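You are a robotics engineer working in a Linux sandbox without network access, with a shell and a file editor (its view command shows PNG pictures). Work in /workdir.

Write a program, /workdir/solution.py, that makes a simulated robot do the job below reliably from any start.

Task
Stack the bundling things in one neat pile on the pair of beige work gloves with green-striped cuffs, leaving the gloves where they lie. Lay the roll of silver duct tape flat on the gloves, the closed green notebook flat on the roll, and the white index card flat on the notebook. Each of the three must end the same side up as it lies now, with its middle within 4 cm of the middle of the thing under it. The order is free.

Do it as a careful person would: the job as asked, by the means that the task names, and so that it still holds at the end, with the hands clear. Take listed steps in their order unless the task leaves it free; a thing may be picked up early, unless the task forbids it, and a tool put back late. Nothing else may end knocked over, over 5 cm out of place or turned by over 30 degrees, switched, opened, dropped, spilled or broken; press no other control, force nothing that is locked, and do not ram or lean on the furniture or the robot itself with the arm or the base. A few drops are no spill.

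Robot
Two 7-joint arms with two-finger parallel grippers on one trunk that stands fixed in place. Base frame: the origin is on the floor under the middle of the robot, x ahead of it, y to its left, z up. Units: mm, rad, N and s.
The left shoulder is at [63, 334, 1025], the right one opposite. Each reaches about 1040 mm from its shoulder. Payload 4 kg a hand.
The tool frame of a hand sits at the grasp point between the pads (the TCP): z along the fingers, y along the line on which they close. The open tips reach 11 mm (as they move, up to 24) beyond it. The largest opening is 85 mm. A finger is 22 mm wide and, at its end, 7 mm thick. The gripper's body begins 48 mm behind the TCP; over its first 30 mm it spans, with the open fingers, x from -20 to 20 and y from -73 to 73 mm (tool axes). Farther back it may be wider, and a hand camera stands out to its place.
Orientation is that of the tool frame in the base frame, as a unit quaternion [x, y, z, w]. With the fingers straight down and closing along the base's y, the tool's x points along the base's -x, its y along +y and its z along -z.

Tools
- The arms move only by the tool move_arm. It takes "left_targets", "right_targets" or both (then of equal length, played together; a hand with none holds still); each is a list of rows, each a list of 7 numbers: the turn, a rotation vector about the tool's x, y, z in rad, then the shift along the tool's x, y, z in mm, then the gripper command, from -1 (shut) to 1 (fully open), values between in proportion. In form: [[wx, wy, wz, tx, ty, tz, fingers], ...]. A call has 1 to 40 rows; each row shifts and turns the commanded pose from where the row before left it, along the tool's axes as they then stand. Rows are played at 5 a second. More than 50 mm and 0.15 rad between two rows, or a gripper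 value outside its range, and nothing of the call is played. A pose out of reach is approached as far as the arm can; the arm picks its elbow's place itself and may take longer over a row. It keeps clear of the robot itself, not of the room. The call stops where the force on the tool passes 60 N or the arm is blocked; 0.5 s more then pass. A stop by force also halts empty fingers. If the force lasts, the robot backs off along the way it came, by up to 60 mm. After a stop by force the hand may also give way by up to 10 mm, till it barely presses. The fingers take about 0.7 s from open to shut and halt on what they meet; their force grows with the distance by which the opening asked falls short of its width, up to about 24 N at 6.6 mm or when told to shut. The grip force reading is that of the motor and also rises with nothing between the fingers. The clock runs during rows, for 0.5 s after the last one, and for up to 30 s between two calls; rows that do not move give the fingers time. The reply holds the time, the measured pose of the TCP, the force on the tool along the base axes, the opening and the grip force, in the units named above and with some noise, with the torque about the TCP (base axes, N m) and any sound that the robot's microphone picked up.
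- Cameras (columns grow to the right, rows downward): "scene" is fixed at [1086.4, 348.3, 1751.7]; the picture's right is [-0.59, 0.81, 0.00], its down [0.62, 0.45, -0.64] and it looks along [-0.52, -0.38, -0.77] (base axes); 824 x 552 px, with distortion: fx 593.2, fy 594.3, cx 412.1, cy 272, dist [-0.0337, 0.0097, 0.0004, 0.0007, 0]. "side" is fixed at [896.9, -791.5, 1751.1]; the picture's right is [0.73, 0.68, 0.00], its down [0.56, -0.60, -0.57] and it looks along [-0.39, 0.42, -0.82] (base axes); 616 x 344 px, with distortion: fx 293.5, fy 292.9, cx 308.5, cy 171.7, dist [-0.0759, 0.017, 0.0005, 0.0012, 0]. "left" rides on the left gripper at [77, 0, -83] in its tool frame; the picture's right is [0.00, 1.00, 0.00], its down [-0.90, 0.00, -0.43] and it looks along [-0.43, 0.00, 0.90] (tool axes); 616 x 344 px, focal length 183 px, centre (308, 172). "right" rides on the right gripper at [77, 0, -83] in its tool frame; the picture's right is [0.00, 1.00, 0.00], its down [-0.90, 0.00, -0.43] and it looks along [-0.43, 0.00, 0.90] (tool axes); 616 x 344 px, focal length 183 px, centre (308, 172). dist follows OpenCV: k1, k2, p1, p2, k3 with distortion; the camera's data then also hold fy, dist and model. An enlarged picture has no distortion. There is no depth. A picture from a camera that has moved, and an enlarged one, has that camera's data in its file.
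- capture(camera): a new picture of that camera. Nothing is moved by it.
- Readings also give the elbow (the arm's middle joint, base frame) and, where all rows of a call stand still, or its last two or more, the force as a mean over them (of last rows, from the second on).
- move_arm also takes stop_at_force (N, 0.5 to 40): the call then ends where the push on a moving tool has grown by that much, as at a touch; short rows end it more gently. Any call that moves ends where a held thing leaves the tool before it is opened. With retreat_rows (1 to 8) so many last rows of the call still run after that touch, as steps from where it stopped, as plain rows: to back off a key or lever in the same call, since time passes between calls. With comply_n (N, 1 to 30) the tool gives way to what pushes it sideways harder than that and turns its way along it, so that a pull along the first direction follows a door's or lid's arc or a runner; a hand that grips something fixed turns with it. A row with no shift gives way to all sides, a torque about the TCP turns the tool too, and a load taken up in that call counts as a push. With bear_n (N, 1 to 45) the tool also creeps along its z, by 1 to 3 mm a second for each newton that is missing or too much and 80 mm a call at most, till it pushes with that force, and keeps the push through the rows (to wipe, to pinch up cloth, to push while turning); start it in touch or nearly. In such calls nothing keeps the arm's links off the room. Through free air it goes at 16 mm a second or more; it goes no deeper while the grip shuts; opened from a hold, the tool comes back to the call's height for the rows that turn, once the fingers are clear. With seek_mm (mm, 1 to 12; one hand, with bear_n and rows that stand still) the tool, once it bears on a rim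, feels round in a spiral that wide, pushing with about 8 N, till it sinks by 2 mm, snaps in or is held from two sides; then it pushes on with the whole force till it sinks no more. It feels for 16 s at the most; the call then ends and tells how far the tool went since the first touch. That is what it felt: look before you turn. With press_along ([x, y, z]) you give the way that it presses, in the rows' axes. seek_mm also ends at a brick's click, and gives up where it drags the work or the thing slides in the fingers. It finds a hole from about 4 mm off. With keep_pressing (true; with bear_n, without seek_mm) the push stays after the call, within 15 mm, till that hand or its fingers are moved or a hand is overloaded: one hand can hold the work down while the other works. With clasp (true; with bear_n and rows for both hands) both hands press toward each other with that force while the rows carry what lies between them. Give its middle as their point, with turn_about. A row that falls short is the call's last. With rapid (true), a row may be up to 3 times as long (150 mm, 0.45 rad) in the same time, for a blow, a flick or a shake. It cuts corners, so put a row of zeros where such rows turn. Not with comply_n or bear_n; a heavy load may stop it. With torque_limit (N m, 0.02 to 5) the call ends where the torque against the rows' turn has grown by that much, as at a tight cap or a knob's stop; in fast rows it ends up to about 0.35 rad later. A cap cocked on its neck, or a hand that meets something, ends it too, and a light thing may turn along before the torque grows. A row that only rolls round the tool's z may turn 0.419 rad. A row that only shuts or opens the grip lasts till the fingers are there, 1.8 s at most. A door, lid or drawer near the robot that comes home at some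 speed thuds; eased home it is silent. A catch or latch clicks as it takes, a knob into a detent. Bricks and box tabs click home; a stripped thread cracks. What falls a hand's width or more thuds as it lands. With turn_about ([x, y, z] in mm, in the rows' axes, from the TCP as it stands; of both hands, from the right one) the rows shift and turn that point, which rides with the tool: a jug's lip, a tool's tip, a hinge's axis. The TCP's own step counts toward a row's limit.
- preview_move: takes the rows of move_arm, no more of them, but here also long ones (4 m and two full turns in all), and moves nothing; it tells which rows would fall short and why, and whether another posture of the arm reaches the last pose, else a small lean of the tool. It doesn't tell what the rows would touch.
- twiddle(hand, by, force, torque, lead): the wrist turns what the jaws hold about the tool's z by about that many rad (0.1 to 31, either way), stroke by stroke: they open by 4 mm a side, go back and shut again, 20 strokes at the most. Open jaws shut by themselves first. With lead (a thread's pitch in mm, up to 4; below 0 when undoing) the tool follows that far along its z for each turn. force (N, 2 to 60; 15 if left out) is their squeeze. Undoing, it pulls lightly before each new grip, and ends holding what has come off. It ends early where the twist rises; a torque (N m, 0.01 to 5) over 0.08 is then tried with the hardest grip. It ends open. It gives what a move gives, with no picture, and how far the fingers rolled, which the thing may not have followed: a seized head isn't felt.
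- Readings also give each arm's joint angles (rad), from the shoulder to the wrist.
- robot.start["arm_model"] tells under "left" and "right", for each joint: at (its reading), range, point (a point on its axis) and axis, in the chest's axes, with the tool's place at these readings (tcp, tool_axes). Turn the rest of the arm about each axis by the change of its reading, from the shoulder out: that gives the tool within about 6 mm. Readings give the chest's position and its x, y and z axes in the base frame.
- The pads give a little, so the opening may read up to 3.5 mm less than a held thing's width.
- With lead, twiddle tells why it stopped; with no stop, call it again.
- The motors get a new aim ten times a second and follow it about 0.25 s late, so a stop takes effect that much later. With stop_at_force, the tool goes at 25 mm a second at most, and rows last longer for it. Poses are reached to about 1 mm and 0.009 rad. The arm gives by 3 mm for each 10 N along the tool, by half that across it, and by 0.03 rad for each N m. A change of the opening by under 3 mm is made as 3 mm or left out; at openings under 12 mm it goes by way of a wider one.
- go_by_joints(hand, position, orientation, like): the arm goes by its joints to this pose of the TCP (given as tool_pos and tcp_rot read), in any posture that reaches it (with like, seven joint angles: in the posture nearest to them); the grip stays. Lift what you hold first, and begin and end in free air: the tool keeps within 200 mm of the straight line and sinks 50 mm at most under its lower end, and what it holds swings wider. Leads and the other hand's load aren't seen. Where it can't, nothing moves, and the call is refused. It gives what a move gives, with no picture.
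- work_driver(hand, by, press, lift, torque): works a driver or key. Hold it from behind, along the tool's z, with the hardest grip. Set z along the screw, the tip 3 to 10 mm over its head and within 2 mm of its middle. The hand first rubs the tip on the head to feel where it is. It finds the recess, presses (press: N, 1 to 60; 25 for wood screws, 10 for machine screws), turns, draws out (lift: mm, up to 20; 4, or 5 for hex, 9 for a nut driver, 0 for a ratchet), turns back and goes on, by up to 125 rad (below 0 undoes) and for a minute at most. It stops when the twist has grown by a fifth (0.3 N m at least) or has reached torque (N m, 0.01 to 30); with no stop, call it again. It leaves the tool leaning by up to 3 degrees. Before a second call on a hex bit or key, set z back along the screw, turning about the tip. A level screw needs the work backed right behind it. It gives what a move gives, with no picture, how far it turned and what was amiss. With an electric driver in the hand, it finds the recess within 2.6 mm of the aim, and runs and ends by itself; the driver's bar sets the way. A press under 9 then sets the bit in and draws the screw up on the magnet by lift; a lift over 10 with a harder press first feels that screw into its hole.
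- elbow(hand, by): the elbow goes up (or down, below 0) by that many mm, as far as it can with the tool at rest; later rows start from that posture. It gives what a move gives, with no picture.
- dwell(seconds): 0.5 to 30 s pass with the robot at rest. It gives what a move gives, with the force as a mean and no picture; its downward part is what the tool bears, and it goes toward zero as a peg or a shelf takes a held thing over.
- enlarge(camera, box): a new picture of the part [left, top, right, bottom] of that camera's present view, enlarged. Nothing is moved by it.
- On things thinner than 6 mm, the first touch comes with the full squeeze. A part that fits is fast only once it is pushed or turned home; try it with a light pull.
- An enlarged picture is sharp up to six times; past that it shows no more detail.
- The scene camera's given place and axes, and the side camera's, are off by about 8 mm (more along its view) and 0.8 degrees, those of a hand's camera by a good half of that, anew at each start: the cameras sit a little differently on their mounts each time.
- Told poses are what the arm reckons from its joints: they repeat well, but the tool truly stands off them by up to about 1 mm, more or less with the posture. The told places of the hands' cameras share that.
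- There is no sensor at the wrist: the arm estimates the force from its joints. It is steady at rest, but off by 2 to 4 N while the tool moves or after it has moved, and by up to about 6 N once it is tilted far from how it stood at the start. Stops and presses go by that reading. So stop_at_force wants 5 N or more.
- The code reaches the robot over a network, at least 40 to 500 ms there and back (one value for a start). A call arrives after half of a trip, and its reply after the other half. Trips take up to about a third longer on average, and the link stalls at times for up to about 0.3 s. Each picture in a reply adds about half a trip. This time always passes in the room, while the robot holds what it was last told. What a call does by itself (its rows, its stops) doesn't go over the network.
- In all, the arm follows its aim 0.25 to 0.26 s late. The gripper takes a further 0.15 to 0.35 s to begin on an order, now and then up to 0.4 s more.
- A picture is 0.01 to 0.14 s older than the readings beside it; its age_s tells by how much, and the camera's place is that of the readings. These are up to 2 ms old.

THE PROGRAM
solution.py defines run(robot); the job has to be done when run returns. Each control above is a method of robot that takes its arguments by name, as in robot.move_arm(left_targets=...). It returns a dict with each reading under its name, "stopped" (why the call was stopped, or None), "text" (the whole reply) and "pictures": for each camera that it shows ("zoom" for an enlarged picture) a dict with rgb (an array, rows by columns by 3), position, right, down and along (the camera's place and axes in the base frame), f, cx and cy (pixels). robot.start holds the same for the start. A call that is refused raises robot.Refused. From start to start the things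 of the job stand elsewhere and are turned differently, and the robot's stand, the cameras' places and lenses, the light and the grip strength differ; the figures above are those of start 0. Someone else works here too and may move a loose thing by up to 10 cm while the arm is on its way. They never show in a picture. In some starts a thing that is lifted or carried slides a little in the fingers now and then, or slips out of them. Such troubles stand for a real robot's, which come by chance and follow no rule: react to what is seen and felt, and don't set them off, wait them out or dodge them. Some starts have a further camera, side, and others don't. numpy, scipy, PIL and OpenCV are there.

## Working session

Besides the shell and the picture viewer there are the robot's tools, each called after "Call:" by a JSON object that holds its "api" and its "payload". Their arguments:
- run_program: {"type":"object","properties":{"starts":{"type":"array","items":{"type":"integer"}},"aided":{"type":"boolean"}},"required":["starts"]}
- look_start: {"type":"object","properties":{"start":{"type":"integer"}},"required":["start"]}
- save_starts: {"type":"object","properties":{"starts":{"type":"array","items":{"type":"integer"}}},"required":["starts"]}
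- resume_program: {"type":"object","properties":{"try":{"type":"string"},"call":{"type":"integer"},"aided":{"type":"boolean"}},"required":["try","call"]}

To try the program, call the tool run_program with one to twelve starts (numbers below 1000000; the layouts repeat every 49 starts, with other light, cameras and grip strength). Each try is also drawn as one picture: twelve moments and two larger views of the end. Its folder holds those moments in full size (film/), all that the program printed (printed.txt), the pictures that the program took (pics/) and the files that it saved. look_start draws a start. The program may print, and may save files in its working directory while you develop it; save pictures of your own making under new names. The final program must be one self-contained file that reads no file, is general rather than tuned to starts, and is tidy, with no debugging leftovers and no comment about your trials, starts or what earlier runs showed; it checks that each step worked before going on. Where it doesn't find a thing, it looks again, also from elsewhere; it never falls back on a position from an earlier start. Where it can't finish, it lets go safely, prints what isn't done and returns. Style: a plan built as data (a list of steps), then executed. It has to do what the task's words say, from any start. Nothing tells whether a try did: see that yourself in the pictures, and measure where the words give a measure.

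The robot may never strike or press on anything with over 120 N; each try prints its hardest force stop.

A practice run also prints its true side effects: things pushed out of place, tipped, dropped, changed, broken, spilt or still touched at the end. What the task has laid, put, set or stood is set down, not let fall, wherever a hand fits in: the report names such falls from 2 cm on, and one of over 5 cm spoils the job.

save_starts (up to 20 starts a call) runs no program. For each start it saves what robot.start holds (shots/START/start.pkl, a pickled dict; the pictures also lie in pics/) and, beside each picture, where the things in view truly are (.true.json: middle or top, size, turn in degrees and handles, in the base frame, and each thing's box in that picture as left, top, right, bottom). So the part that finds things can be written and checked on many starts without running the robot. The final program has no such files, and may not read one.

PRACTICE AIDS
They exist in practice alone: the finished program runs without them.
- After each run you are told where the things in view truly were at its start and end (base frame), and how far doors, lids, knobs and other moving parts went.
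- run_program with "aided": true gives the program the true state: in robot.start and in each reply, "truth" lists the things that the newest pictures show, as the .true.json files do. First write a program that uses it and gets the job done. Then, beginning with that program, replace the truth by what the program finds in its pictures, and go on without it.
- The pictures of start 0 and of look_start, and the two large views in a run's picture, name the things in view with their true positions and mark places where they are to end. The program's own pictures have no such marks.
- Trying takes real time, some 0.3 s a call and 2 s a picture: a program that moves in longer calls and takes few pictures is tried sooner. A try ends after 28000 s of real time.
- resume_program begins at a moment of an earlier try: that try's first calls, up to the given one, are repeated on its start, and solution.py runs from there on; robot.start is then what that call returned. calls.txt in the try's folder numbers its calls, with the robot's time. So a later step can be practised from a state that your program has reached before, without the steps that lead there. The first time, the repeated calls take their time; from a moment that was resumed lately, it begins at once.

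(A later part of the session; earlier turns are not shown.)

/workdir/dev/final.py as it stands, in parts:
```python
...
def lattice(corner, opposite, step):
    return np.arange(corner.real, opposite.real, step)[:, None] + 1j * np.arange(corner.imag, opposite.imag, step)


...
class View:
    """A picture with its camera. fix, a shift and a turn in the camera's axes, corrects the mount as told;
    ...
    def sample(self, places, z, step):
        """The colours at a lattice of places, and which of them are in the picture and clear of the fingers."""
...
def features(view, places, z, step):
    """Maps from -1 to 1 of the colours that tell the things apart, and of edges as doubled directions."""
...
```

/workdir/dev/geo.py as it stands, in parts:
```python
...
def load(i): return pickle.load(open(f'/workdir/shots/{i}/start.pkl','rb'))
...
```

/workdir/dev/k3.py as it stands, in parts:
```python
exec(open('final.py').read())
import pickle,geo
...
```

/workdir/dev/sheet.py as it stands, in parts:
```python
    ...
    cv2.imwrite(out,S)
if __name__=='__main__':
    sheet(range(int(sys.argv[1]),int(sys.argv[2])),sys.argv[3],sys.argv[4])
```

```bash
cd /workdir/runs/009_start0; ls; grep -n "" log.txt | sed -n 16,100p | cut -c1-230
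```

```text
calls.txt
film
film.png
log.txt
pics
printed.txt
solution.py
16:#25 56s r move<look_at<find<_run_code<_run_module_as_main p=[ 661.1 -141.5  972.5] z=[ 12.5   4.2 -99.1] F=[1.5 0.4 0.4] o=85.1 elb=1339 q=[ 0.3  0.7  0.   1.  -0.   1.2  0. ] 
17:   SEE#26 gloves find<_run_code<_run_module_as_main (730.3,-120.0) yaw=0 top=738 fit=0.78 err=(-3.7,-4.0,-3) true z=[720.0, 746.0] tilt=0 
18:#27 61s r move<park<look_at<find<slide_to_edge<_run_code<_ p=[ 387.2 -499.1 1044.9] z=[ 34.3   0.7 -93.9] F=[-0.6  0.  -0.9] o=85.1 elb=1445 q=[-0.3 -0.   0.3  2.  -0.2  1.   0.8] 
19:#28 63s l move<look_at<find<slide_to_edge<_run_code<_run_m p=[468.5 354.4 950.8] z=[ 13.6   0.3 -99.1] F=[ 0.4  0.5 -0.6] o=85.1 elb=1432 q=[ 0.   0.3  0.1  1.9 -0.   0.8  0.1] 
20:   SEE#29 card find<slide_to_edge<_run_code<_run_module_as_main (539.3,359.0) yaw=-11 top=722 fit=1.07 err=(0.3,0.0,0) true z=[720.0, 722.0] tilt=0 
21:#30 65s l move<descend<stroke<slide_to_edge<_run_code<_run p=[539.3 359.4 769. ] z=[  -0.4   -0.2 -100. ] F=[ 0.1 -0.4  0.4] o=36.0 elb=1329 q=[-0.   0.8  0.1  1.7 -0.1  0.7  0. ] 
22:#31 67s l feel<stroke<slide_to_edge<_run_code<_run_module_ p=[539.7 359.5 745.2] z=[  -0.2   -0.2 -100. ] F=[1.3 0.1 0.7] o=36.0 elb=1315 q=[-0.   0.8  0.1  1.7 -0.1  0.6  0. ] stopped in row 7 (left hand): the force on the too
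23:   SEE#32 card still_there<stroke<slide_to_edge<_run_code<_run_ (539.3,359.0) yaw=-11 top=722 fit=1.12 err=(0.3,0.0,0) true z=[720.0, 722.0] tilt=0 
24:#33 71s l stroke<slide_to_edge<_run_code<_run_module_as_ma p=[547.2 362.2 744.6] z=[   0.8    0.4 -100. ] F=[0.1 4.1 9. ] o=37.3 elb=1313 q=[-0.   0.8  0.   1.7 -0.   0.6  0.2] 
25:#34 72s l move<stroke<slide_to_edge<_run_code<_run_module_ p=[545.  359.2 774.7] z=[   0.     0.2 -100. ] F=[ 0.6  0.1 -0.3] o=36.0 elb=1330 q=[-0.   0.8  0.   1.7 -0.   0.7  0.2] 
26:   SEE#35 card still_there<stroke<slide_to_edge<_run_code<_run_ (546.2,360.2) yaw=-22 top=722 fit=1.10 err=(0.2,0.2,0) true z=[720.0, 722.0] tilt=0 
27:#36 74s l move<descend<stroke<slide_to_edge<_run_code<_run p=[546.  360.2 770.1] z=[   0.     0.2 -100. ] F=[ 0.3 -1.2 -0.7] o=36.0 elb=1327 q=[-0.   0.8  0.1  1.7 -0.1  0.7  0.1] 
28:#37 76s l feel<stroke<slide_to_edge<_run_code<_run_module_ p=[545.7 360.4 745.4] z=[   0.    0. -100.] F=[-1.3 -0.1  1.2] o=36.0 elb=1313 q=[-0.   0.8  0.1  1.7 -0.1  0.6  0.1] stopped in row 7 (left hand): the force on the too
29:   SEE#38 card still_there<stroke<slide_to_edge<_run_code<_run_ (546.2,360.2) yaw=-23 top=722 fit=1.08 err=(0.2,0.2,-1) true z=[720.0, 722.0] tilt=0 
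30:#39 77s l stroke<slide_to_edge<_run_code<_run_module_as_ma p=[517.2 360.6 745. ] z=[   1.2   -0.  -100. ] F=[ 3.4 -2.8  9.2] o=36.3 elb=1325 q=[-0.   0.8  0.   1.8 -0.1  0.5  0.1] 
31:#40 78s l move<stroke<slide_to_edge<_run_code<_run_module_ p=[512.6 360.4 776. ] z=[   0.     0.2 -100. ] F=[-0.1 -1.6 -1.9] o=36.0 elb=1344 q=[-0.   0.7  0.1  1.8 -0.1  0.6  0.1] 
32:   SEE#41 card still_there<stroke<slide_to_edge<_run_code<_run_ (519.2,360.6) yaw=-22 top=722 fit=1.07 err=(0.2,0.6,0) true z=[720.0, 722.0] tilt=0 
33:#42 79s l move<descend<stroke<slide_to_edge<_run_code<_run p=[519.8 360.7 769.9] z=[  -0.2    0.2 -100. ] F=[-1.4  0.3  0.2] o=36.0 elb=1337 q=[-0.   0.7  0.1  1.8 -0.1  0.6  0.1] 
34:#43 81s l feel<stroke<slide_to_edge<_run_code<_run_module_ p=[519.8 360.3 745.3] z=[  -0.2    0.2 -100. ] F=[-0.6  0.3  3.1] o=36.0 elb=1323 q=[-0.   0.8  0.1  1.8 -0.1  0.6  0.1] stopped in row 7 (left hand): the force on the 
35:   SEE#44 card still_there<stroke<slide_to_edge<_run_code<_run_ (519.2,360.6) yaw=-22 top=722 fit=1.05 err=(0.2,0.6,0) true z=[720.0, 722.0] tilt=0 
36:#45 82s l stroke<slide_to_edge<_run_code<_run_module_as_ma p=[514.9 360.9 745.2] z=[   0.8   -0.4 -100. ] F=[ 0.8 -0.5  6. ] o=36.3 elb=1326 q=[-0.   0.8  0.   1.8 -0.1  0.5  0.1] 
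37:#46 83s l move<stroke<slide_to_edge<_run_code<_run_module_ p=[513.  361.1 778.8] z=[   0.2   -0.8 -100. ] F=[ 0.4 -1.1  0.1] o=36.0 elb=1345 q=[-0.   0.7  0.   1.8 -0.1  0.6  0.1] 
38:   SEE#47 card still_there<stroke<slide_to_edge<_run_code<_run_ (513.9,360.9) yaw=-22 top=722 fit=1.03 err=(-1.1,-0.1,-1) true z=[720.0, 722.0] tilt=0 
39:#48 85s l move<rise<park<look_at<find<lay_tape<_run_code<_ p=[512.4 360.6 880.5] z=[   0.2   -0.8 -100. ] F=[-0.2 -0.5 -0.6] o=36.0 elb=1389 q=[-0.   0.5  0.1  1.7 -0.   0.9  0.1] 
40:#49 87s l move<park<look_at<find<lay_tape<_run_code<_run_m p=[ 386.   499.4 1046. ] z=[ 34.4   0.5 -93.9] F=[ 1.3 -0.8  0.9] o=85.1 elb=1445 q=[-0.5 -0.1  0.2  2.  -0.2  0.9  0.8] 
41:#50 90s r move<look_at<find<lay_tape<_run_code<_run_module p=[ 658.4 -142.4  964.6] z=[ 12.5   3.8 -99.1] F=[ 0.9  1.2 -0.6] o=85.1 elb=1339 q=[ 0.3  0.7 -0.   1.1  0.   1.2  0. ] 
42:   SEE#51 gloves find<lay_tape<_run_code<_run_module_as_main (728.3,-122.0) yaw=0 top=738 fit=0.79 err=(-5.7,-6.0,-3) true z=[720.0, 746.0] tilt=0 
43:#52 92s r move<look_at<find<lay_tape<_run_code<_run_module p=[ 718.1 -431.9  979.1] z=[ 44.4  -6.2 -89.4] F=[-1.7  2.  -0.7] o=85.1 elb=1374 q=[-0.1  0.6  0.1  1.4 -0.1  0.7  0.1] 
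44:   SEE#53 tape find<lay_tape<_run_code<_run_module_as_main (861.3,-438.0) yaw=0 top=768 fit=1.01 err=(0.3,0.0,2) true z=[720.0, 768.0] tilt=0 
45:#54 95s r move<descend<grip_tape<lay_tape<_run_code<_run_m p=[ 738.2 -388.8  866.8] z=[ 32.5  -4.3 -94.5] F=[-0.1  1.4  0.4] o=48.5 elb=1314 q=[-0.   0.8  0.1  1.3 -0.1  0.7  0. ] 
46:#55 96s r move<descend<grip_tape<lay_tape<_run_code<_run_m p=[ 846.7 -387.9  816.2] z=[ 32.4  -4.  -94.5] F=[ 0.9  2.  -0.9] o=48.5 elb=1193 q=[-0.   1.2  0.1  0.7 -0.1  1.  -0. ] 
47:   SEE#56 tape still_there<grip_tape<lay_tape<_run_code<_run_mo None  REJECT
48:#57 98s r move<rise<look_at<find<lay_tape<_run_code<_run_m p=[ 759.2 -386.8  879.8] z=[ 32.6  -4.  -94.5] F=[-0.8  1.4 -2.3] o=48.5 elb=1304 q=[-0.   0.8  0.1  1.2 -0.1  0.8  0. ] 
49:#58 100s r move<look_at<find<lay_tape<_run_code<_run_module p=[ 658.2 -144.6  965.8] z=[ 13.1   3.8 -99.1] F=[-0.6  1.1 -1.9] o=85.1 elb=1341 q=[ 0.3  0.7 -0.   1.1  0.   1.2  0. ] 
50:   SEE#59 gloves find<lay_tape<_run_code<_run_module_as_main (730.3,-120.0) yaw=0 top=738 fit=0.80 err=(-3.7,-4.0,-3) true z=[720.0, 746.0] tilt=0 
51:#60 104s r move<look_at<find<lay_tape<_run_code<_run_module p=[ 717.2 -418.4  979.2] z=[ 41.9  -5.4 -90.6] F=[ 0.   0.2 -1.7] o=85.1 elb=1372 q=[-0.1  0.6  0.1  1.3 -0.1  0.8  0.1] 
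52:   SEE#61 tape find<lay_tape<_run_code<_run_module_as_main (804.3,-453.0) yaw=2 top=768 fit=1.02 err=(0.3,0.0,0) true z=[720.0, 768.0] tilt=0 
53:#62 106s r move<descend<grip_tape<lay_tape<_run_code<_run_m p=[ 739.1 -405.1  869.4] z=[ 15.2  -2.6 -98.8] F=[-0.6  2.8 -0.8] o=48.5 elb=1275 q=[-0.1  0.9  0.1  1.  -0.1  1.1  0. ] 
54:#63 107s r move<descend<grip_tape<lay_tape<_run_code<_run_m p=[ 801.3 -403.4  818.5] z=[ 15.6  -2.1 -98.7] F=[-0.7  1.4 -2.3] o=48.5 elb=1186 q=[-0.1  1.2  0.1  0.6 -0.1  1.2 -0. ] 
55:   SEE#64 tape still_there<grip_tape<lay_tape<_run_code<_run_mo (804.3,-453.0) yaw=2 top=768 fit=0.94 err=(0.3,0.0,0) true z=[720.0, 768.0] tilt=0 
56:#65 109s r move<grip_tape<lay_tape<_run_code<_run_module_as p=[ 804.1 -404.3  809. ] z=[ 15.   -2.3 -98.8] F=[-0.5  1.2 -1.4] o=48.5 elb=1177 q=[-0.1  1.2  0.1  0.6 -0.1  1.2 -0. ] 
57:#66 112s r feel<grip_tape<lay_tape<_run_code<_run_module_as p=[ 812.4 -405.2  754.3] z=[ 15.   -2.3 -98.8] F=[ 0.3  0.9 -1.2] o=47.9 elb=1139 q=[-0.1  1.3  0.1  0.5 -0.1  1.2 -0. ] 
58:#67 114s r fingers<take_hold<grip_tape<lay_tape<_run_code<_ p=[ 812.6 -405.1  755.2] z=[ 15.   -2.3 -98.8] F=[ 0.6  1.2 -0.8] o=20.8 elb=1140 q=[-0.1  1.3  0.1  0.5 -0.1  1.2 -0. ] 
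59:#68 116s r move<carry<lay_tape<_run_code<_run_module_as_mai p=[ 812.3 -405.5  794.7] z=[ 15.   -2.2 -98.8] F=[ 0.6  0.7 -4.6] o=20.8 elb=1157 q=[-0.1  1.2  0.1  0.5 -0.1  1.2 -0. ] 
60:#69 121s r move<carry<lay_tape<_run_code<_run_module_as_mai p=[715.4 -74.8 793.7] z=[ 15.4   4.4 -98.7] F=[ 0.4  1.9 -2.9] o=20.5 elb=1229 q=[ 0.4  1.1  0.1  0.9 -0.   1.  -0. ] 
61:#70 123s r feel<lay_tape<_run_code<_run_module_as_main p=[715.4 -73.9 783.4] z=[ 14.9   4.1 -98.8] F=[ 0.8  1.6 -0.5] o=20.5 elb=1223 q=[ 0.4  1.1  0.1  0.9 -0.   1.  -0. ] stopped in row 9 (right hand): the force on the tool c
62:#71 125s r fingers<release<lay_tape<_run_code<_run_module_a p=[715.4 -74.2 783.9] z=[ 15.4   4.6 -98.7] F=[ 0.3  1.3 -0.1] o=44.9 elb=1225 q=[ 0.4  1.1  0.1  0.9 -0.   1.  -0. ] 
63:#72 127s r move<release<lay_tape<_run_code<_run_module_as_m p=[705.9 -77.3 842.8] z=[ 15.4   4.6 -98.7] F=[0.1 2.  0. ] o=44.9 elb=1259 q=[ 0.4  1.   0.1  0.9 -0.   1.1 -0. ] 
64:#73 128s r move<rise<look_at<find<lay_tape<_run_code<_run_m p=[706.8 -77.1 880.7] z=[ 15.4   4.6 -98.7] F=[-0.4  0.8 -1. ] o=44.9 elb=1270 q=[ 0.4  0.9  0.1  0.9 -0.   1.1 -0. ] 
65:#74 130s r move<look_at<find<lay_tape<_run_code<_run_module p=[ 658.4 -142.7  965.3] z=[ 12.9   4.2 -99.1] F=[ 0.   0.8 -0.1] o=84.8 elb=1341 q=[ 0.3  0.7  0.   1.1 -0.   1.2  0. ] 
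66:   SEE#75 gloves find<lay_tape<_run_code<_run_module_as_main (560.3,-162.0) yaw=-160 top=738 fit=0.47 err=(-173.7,-46.0,-163) true z=[720.0, 746.0] tilt=0 
67:#76 131s r move<look_at<find<lay_tape<_run_code<_run_module p=[ 657.8 -144.  1033.4] z=[ 13.1   4.2 -99.1] F=[-0.1  1.  -1.8] o=84.8 elb=1348 q=[ 0.3  0.7  0.   0.9 -0.   1.4  0. ] 
68:   SEE#77 tape find<lay_tape<_run_code<_run_module_as_main (731.4,-117.4) yaw=2 top=794 fit=0.99 err=(-0.6,0.6,1) true z=[746.0, 794.0] tilt=0 
69:#78 133s r move<descend<grip_tape<lay_tape<_run_code<_run_m p=[716.1 -72.2 845.9] z=[  -0.1   -0.4 -100. ] F=[ 1.   0.  -0.9] o=47.9 elb=1177 q=[ 0.4  1.2  0.   0.4 -0.   1.5 -0.1] 
70:   SEE#79 tape still_there<grip_tape<lay_tape<_run_code<_run_mo (730.4,-118.4) yaw=0 top=794 fit=0.94 err=(-1.6,-0.4,-1) true z=[746.0, 794.0] tilt=0 
71:#80 134s r move<grip_tape<lay_tape<_run_code<_run_module_as p=[715.7 -73.  836.1] z=[  -0.2   -0.2 -100. ] F=[ 0.7  0.6 -1.1] o=47.9 elb=1178 q=[ 0.4  1.2  0.   0.5 -0.   1.5 -0.1] 
72:#81 137s r feel<grip_tape<lay_tape<_run_code<_run_module_as p=[715.3 -72.6 780.1] z=[  -0.4   -0.3 -100. ] F=[ 0.   0.3 -1.7] o=47.9 elb=1160 q=[ 0.4  1.2  0.   0.6 -0.   1.3 -0.1] 
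73:#82 139s r fingers<take_hold<grip_tape<lay_tape<_run_code<_ p=[715.6 -72.8 780.6] z=[  -0.2   -0.2 -100. ] F=[ 0.4 -0.3 -1.5] o=19.5 elb=1160 q=[ 0.4  1.2  0.   0.6 -0.   1.3 -0. ] 
74:#83 140s r move<carry<lay_tape<_run_code<_run_module_as_mai p=[715.8 -73.  793.7] z=[  -0.4    0.1 -100. ] F=[ 0.3 -1.1 -4.2] o=19.5 elb=1165 q=[ 0.4  1.2  0.   0.5 -0.   1.4 -0. ] 
75:#84 143s r move<carry<lay_tape<_run_code<_run_module_as_mai p=[ 544.8 -116.1  794.7] z=[   0.4    0.1 -100. ] F=[-0.1 -0.1 -2.1] o=19.5 elb=1320 q=[ 0.4  0.8  0.   1.5 -0.   0.8 -0.1] 
76:#85 146s r feel<lay_tape<_run_code<_run_module_as_main p=[ 544.2 -116.5  777.8] z=[   1.   -0. -100.] F=[-0.1  1.3 -1.2] o=19.5 elb=1313 q=[ 0.4  0.8  0.   1.6 -0.   0.8 -0.1] stopped in row 12 (right hand): the force on the to
77:#86 148s r fingers<release<lay_tape<_run_code<_run_module_a p=[ 544.2 -116.6  777.8] z=[   0.8   -0.1 -100. ] F=[-0.5  1.  -0.4] o=45.2 elb=1312 q=[ 0.4  0.8  0.   1.6 -0.   0.8 -0.1] 
78:#87 150s r move<release<lay_tape<_run_code<_run_module_as_m p=[ 544.7 -116.2  837.7] z=[   1.   -0. -100.] F=[ 0.7  1.4 -1. ] o=45.2 elb=1340 q=[ 0.4  0.7  0.   1.5 -0.   0.9 -0.1] 
79:#88 151s r move<rise<look_at<find<lay_tape<_run_code<_run_m p=[ 544.  -116.4  880.2] z=[   0.8   -0.1 -100. ] F=[0.4 1.1 0.2] o=45.2 elb=1356 q=[ 0.4  0.7  0.   1.5 -0.   1.  -0.1] 
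80:#89 152s r move<look_at<find<lay_tape<_run_code<_run_module p=[ 490.5 -186.7  965. ] z=[ 12.4   4.5 -99.1] F=[ 0.9  2.2 -0.5] o=85.1 elb=1423 q=[ 0.3  0.3  0.   1.7 -0.   0.9  0. ] 
81:   SEE#90 gloves find<lay_tape<_run_code<_run_module_as_main (726.3,-132.0) yaw=-5 top=738 fit=0.67 err=(-7.7,-16.0,-8) true z=[720.0, 746.0] tilt=0 
82:#91 154s r move<look_at<find<lay_tape<_run_code<_run_module p=[ 489.1 -185.9 1035.9] z=[ 12.6   4.5 -99.1] F=[-0.7  1.1 -1.5] o=85.1 elb=1431 q=[ 0.3  0.3  0.   1.6 -0.   1.2  0. ] 
83:   SEE#92 tape find<lay_tape<_run_code<_run_module_as_main (550.3,-161.4) yaw=2 top=768 fit=0.82 err=(-6.7,0.6,1) true z=[719.0, 799.0] tilt=16 
84:#93 156s r move<descend<grip_tape<lay_tape<_run_code<_run_m p=[ 535.4 -116.   819.6] z=[   0.1   -0.6 -100. ] F=[-0.5  0.5 -1.1] o=48.5 elb=1335 q=[ 0.4  0.7  0.   1.5  0.   0.9 -0.1] 
85:   SEE#94 tape still_there<grip_tape<lay_tape<_run_code<_run_mo (542.3,-177.4) yaw=-1 top=768 fit=0.63 err=(-14.7,-15.4,-2) true z=[719.0, 799.0] tilt=16 
86:#95 157s r move<grip_tape<lay_tape<_run_code<_run_module_as p=[ 527.1 -131.7  810.1] z=[  -0.1    0.6 -100. ] F=[-0.1  0.7 -0.5] o=48.5 elb=1338 q=[ 0.4  0.7 -0.   1.6  0.   0.8 -0.1] 
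87:#96 160s r feel<grip_tape<lay_tape<_run_code<_run_module_as p=[ 525.3 -132.   755.4] z=[  -0.     0.2 -100. ] F=[ 0.4  0.8 -0.6] o=48.5 elb=1310 q=[ 0.4  0.8 -0.   1.6  0.   0.7 -0.1] 
88:#97 162s r fingers<take_hold<grip_tape<lay_tape<_run_code<_ p=[ 527.  -131.6  758.6] z=[   0.8   -1.1 -100. ] F=[0.2 1.  5.8] o=22.8 elb=1312 q=[ 0.4  0.8  0.   1.6  0.   0.7 -0.1] 
89:#98 164s r move<carry<lay_tape<_run_code<_run_module_as_mai p=[ 525.4 -133.4  794.4] z=[  -0.1    0.6 -100. ] F=[ 1.5  1.9 -3.7] o=21.4 elb=1331 q=[ 0.4  0.8 -0.   1.6  0.   0.8 -0.1] 
90:#99 167s r move<carry<lay_tape<_run_code<_run_module_as_mai p=[712.7 -86.  799.4] z=[   0.2   -0.2 -100. ] F=[-0.3  1.  -3.6] o=21.4 elb=1182 q=[ 0.4  1.2  0.   0.6 -0.   1.3 -0.1] 
91:#100 170s r feel<lay_tape<_run_code<_run_module_as_main p=[712.7 -86.3 785.6] z=[  -0.3   -0.5 -100. ] F=[-1.6  0.4 -1.5] o=21.4 elb=1174 q=[ 0.4  1.2  0.   0.6 -0.   1.3 -0.1] stopped in row 11 (right hand): the force on the t
92:#101 172s r fingers<release<lay_tape<_run_code<_run_module_a p=[712.9 -86.3 785.8] z=[  -0.1   -0.4 -100. ] F=[-0.9  0.6 -0.8] o=45.2 elb=1175 q=[ 0.4  1.2  0.   0.6 -0.   1.3 -0.1] 
93:#102 173s r move<release<lay_tape<_run_code<_run_module_as_m p=[712.4 -86.7 846.5] z=[   0.3   -0.4 -100. ] F=[ 0.   0.2 -2.2] o=45.2 elb=1197 q=[ 0.4  1.1  0.   0.6 -0.   1.4 -0.1] 
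94:#103 174s r move<rise<look_at<find<lay_tape<_run_code<_run_m p=[712.4 -86.9 879. ] z=[   0.3   -0.4 -100. ] F=[ 0.6 -1.4 -2.2] o=45.2 elb=1202 q=[ 0.4  1.1  0.   0.5 -0.   1.5 -0.1] 
95:#104 177s r move<look_at<find<lay_tape<_run_code<_run_module p=[ 654.8 -153.   964.5] z=[ 12.9   4.2 -99.1] F=[ 0.4  0.9 -0.2] o=85.1 elb=1345 q=[ 0.3  0.7 -0.   1.1 -0.   1.2  0. ] 
96:   SEE#105 gloves find<lay_tape<_run_code<_run_module_as_main (728.3,-122.0) yaw=0 top=738 fit=0.35 err=(-5.7,-6.0,-3) true z=[720.0, 746.0] tilt=0 REJECT
97:#106 179s r move<look_at<find<lay_tape<_run_code<_run_module p=[ 657.8 -138.2  975.6] z=[ 13.    4.5 -99. ] F=[ 1.3  1.3 -1.3] o=85.1 elb=1342 q=[ 0.3  0.7 -0.   1.   0.   1.2  0. ] 
98:   SEE#107 gloves find<lay_tape<_run_code<_run_module_as_main (727.5,-120.0) yaw=0 top=738 fit=0.32 err=(-6.5,-4.0,-3) true z=[720.0, 746.0] tilt=0 REJECT
99:#108 181s r move<look_at<find<lay_tape<_run_code<_run_module p=[ 662.1 -140.4  971.7] z=[ 13.1   4.2 -99.1] F=[ 0.9  1.8 -1.9] o=85.1 elb=1339 q=[ 0.3  0.7 -0.   1.  -0.   1.2  0. ] 
100:   SEE#109 gloves find<lay_tape<_run_code<_run_module_as_main (727.5,-120.0) yaw=0 top=738 fit=0.33 err=(-6.5,-4.0,-3) true z=[720.0, 746.0] tilt=0 REJECT
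```

View /workdir/runs/009_start0/film.png

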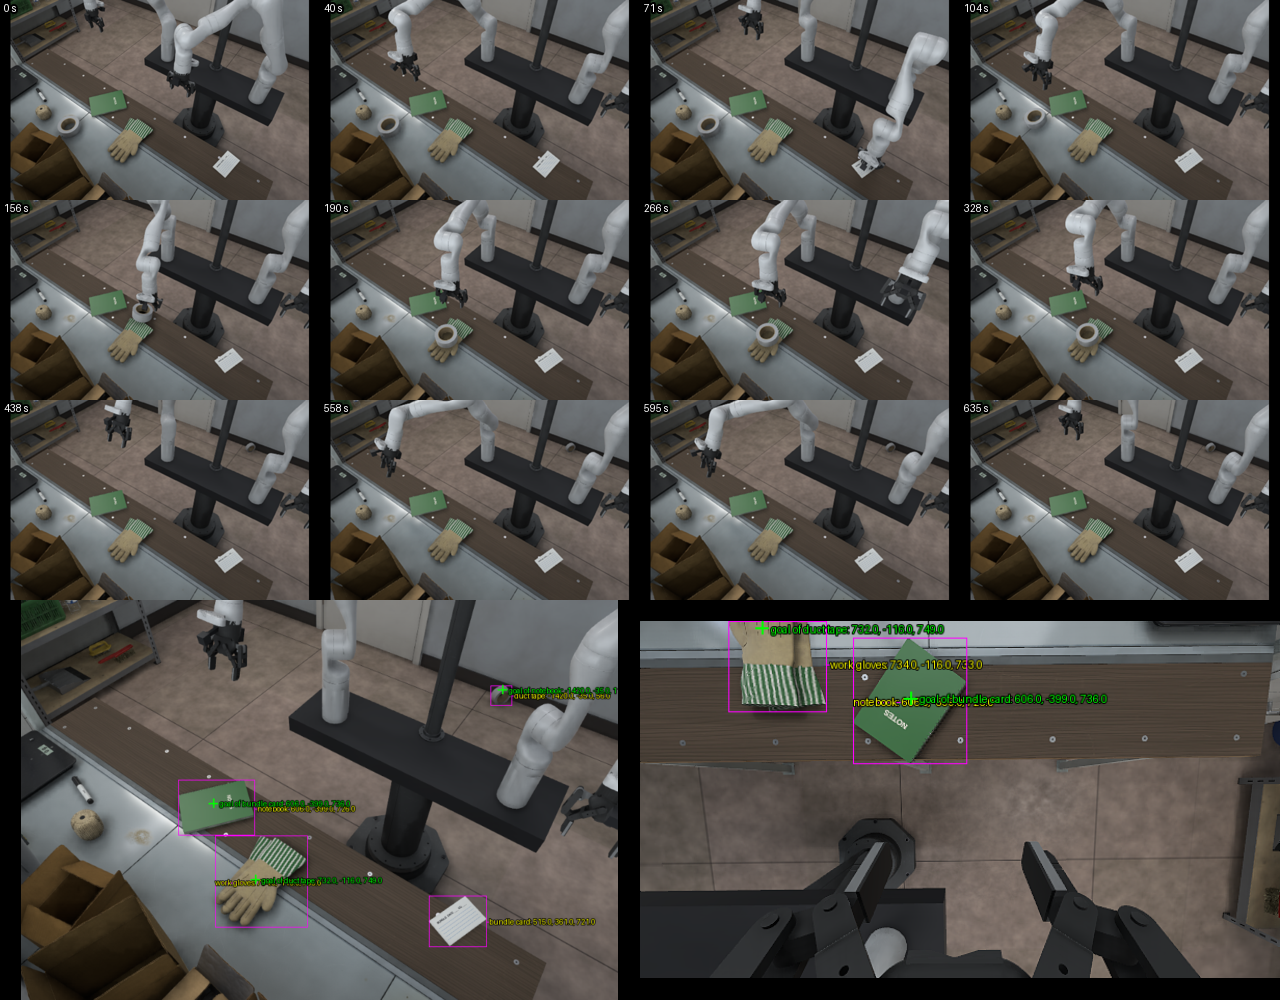

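```bash
cd /workdir/runs/009_start0; ls pics | head -8; ls pics | wc -l; cat pics/$(ls pics | sed -n 21p); sed -n 1,12p calls.txt; grep -n "^7[3-8]\b" calls.txt | cut -c1-120
```

```text
000_left.json
000_left.png
000_right.json
000_right.png
000_scene.json
000_scene.png
000_side.json
000_side.png
354
{"position": [520.4, -351.6, 1230.8], "right": [-0.0066, -1.0, -0.0003], "down": [-0.9992, 0.0066, -0.0391], "along": [0.0391, 0.0, -0.9992], "f": 182.6, "cx": 308.0, "cy": 172.0, "age_s": 0.051}1 5.6 s go_by_joints
2 14.3 s go_by_joints
3 15.7 s move_arm
4 15.8 s capture
5 17.4 s move_arm
6 17.5 s capture
7 20.3 s move_arm
8 20.4 s capture
9 23.1 s move_arm
10 23.2 s capture
11 25.9 s move_arm
12 26.0 s capture
73:73 128.1 s move_arm
74:74 129.5 s move_arm
75:75 129.6 s capture
76:76 130.9 s move_arm
77:77 131.0 s capture
78:78 133.1 s move_arm
```

```bash
cd /workdir/dev; df -h /workdir | tail -1; ls ../runs/009_start0/pics | grep png | sed -n 20,30p | tr '\n' ' '; cat > m4.py <<'EOF'
exec(open('final.py').read())
import json,sys,glob
def pic(run,n):
    f=glob.glob(f'/workdir/runs/{run}/pics/{n:03d}_*.png')[0]; p={k:(np.array(v) if isinstance(v,list) else v) for k,v in json.load(open(f[:-3]+'json')).items()}
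    p['rgb']=cv2.imread(f)[:,:,::-1].copy(); return p
if __name__=='__main__':
  rows=[]
  for n in map(int,sys.argv[2:]):
    v=View(pic(sys.argv[1],n),opening=85)
    P=lattice(450-380j,1000+120j,2.0); m,seen=features(v,P,738,2.0); col=v.sample(P,738,2.0)[0]
    rows.append(np.hstack([col[:,:,::-1]]+[np.repeat(((m[k]+1)*127)[:,:,None],3,2) for k in ('striped','tan','pale')]+[np.repeat(np.abs(m['edge'])[:,:,None]*255,3,2)]))
  cv2.imwrite('o.png',np.vstack(rows).astype(np.uint8))
EOF
python m4.py 009_start0 19 23
```

```text
/dev/vda        252G  2.0G   80G   3% /
052_left.png 056_left.png 059_left.png 064_right.png 067_right.png 070_right.png 074_right.png 077_right.png 080_right.png 094_right.png 096_right.png Traceback (most recent call last):
  File "/workdir/dev/m4.py", line 9, in <module>
    v=View(pic(sys.argv[1],n),opening=85)
           ~~~^^^^^^^^^^^^^^^
  File "/workdir/dev/m4.py", line 4, in pic
    f=glob.glob(f'/workdir/runs/{run}/pics/{n:03d}_*.png')[0]; p={k:(np.array(v) if isinstance(v,list) else v) for k,v in json.load(open(f[:-3]+'json')).items()}
      ~~~~~~~~~~~~~~~~~~~~~~~~~~~~~~~~~~~~~~~~~~~~~~~~~~~~^^^
IndexError: list index out of range
```

View /workdir/dev/o.png

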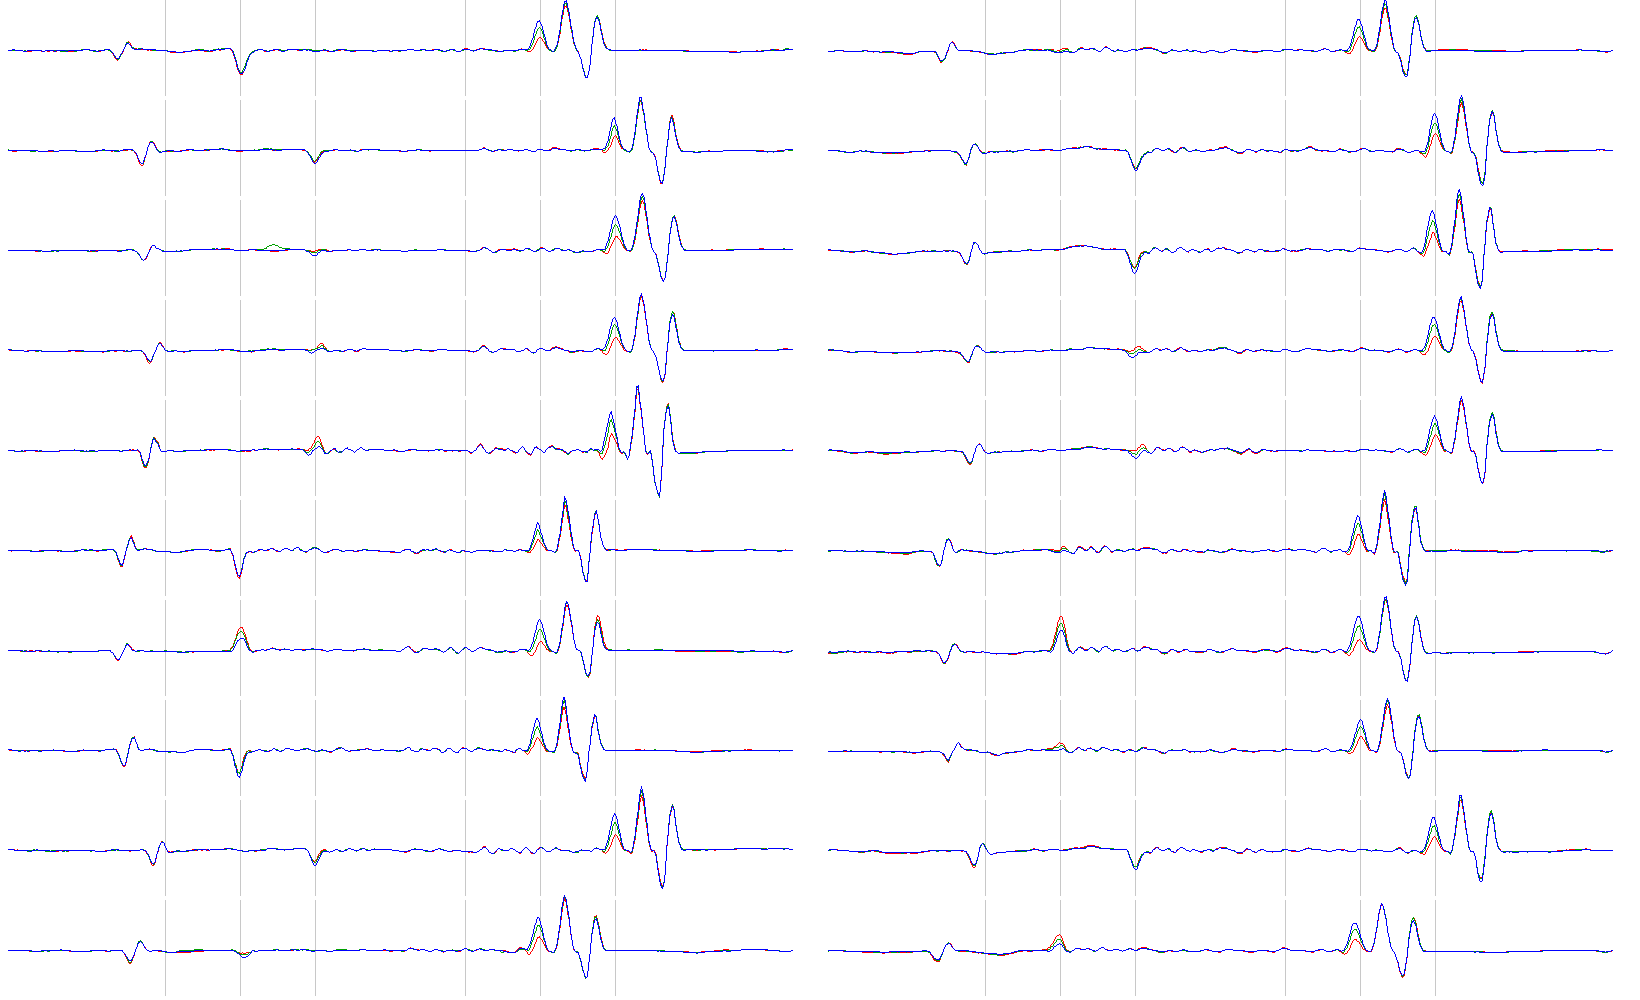

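```bash
cd /workdir/dev; ls ../runs/009_start0/pics | grep png | grep -E "^1[0-9]{2}" | head -14 | tr '\n' ' '; python m4.py 009_start0 90 130 || python m4.py 009_start0 $(ls ../runs/009_start0/pics | grep png | grep -E "^1[23][0-9]" | cut -c1-3 | head -3)
```

```text
111_right.png 113_right.png 116_right.png 129_right.png 130_scene.png 132_right.png 133_side.png 135_right.png 137_left.png 140_right.png 142_left.png 145_right.png 147_right.png 150_right.png Traceback (most recent call last):
  File "/workdir/dev/m4.py", line 9, in <module>
    v=View(pic(sys.argv[1],n),opening=85)
           ~~~^^^^^^^^^^^^^^^
  File "/workdir/dev/m4.py", line 4, in pic
    f=glob.glob(f'/workdir/runs/{run}/pics/{n:03d}_*.png')[0]; p={k:(np.array(v) if isinstance(v,list) else v) for k,v in json.load(open(f[:-3]+'json')).items()}
      ~~~~~~~~~~~~~~~~~~~~~~~~~~~~~~~~~~~~~~~~~~~~~~~~~~~~^^^
IndexError: list index out of range
```

```bash
cd /workdir/dev; python m4.py 009_start0 74 94
```

```text
(no output)
```

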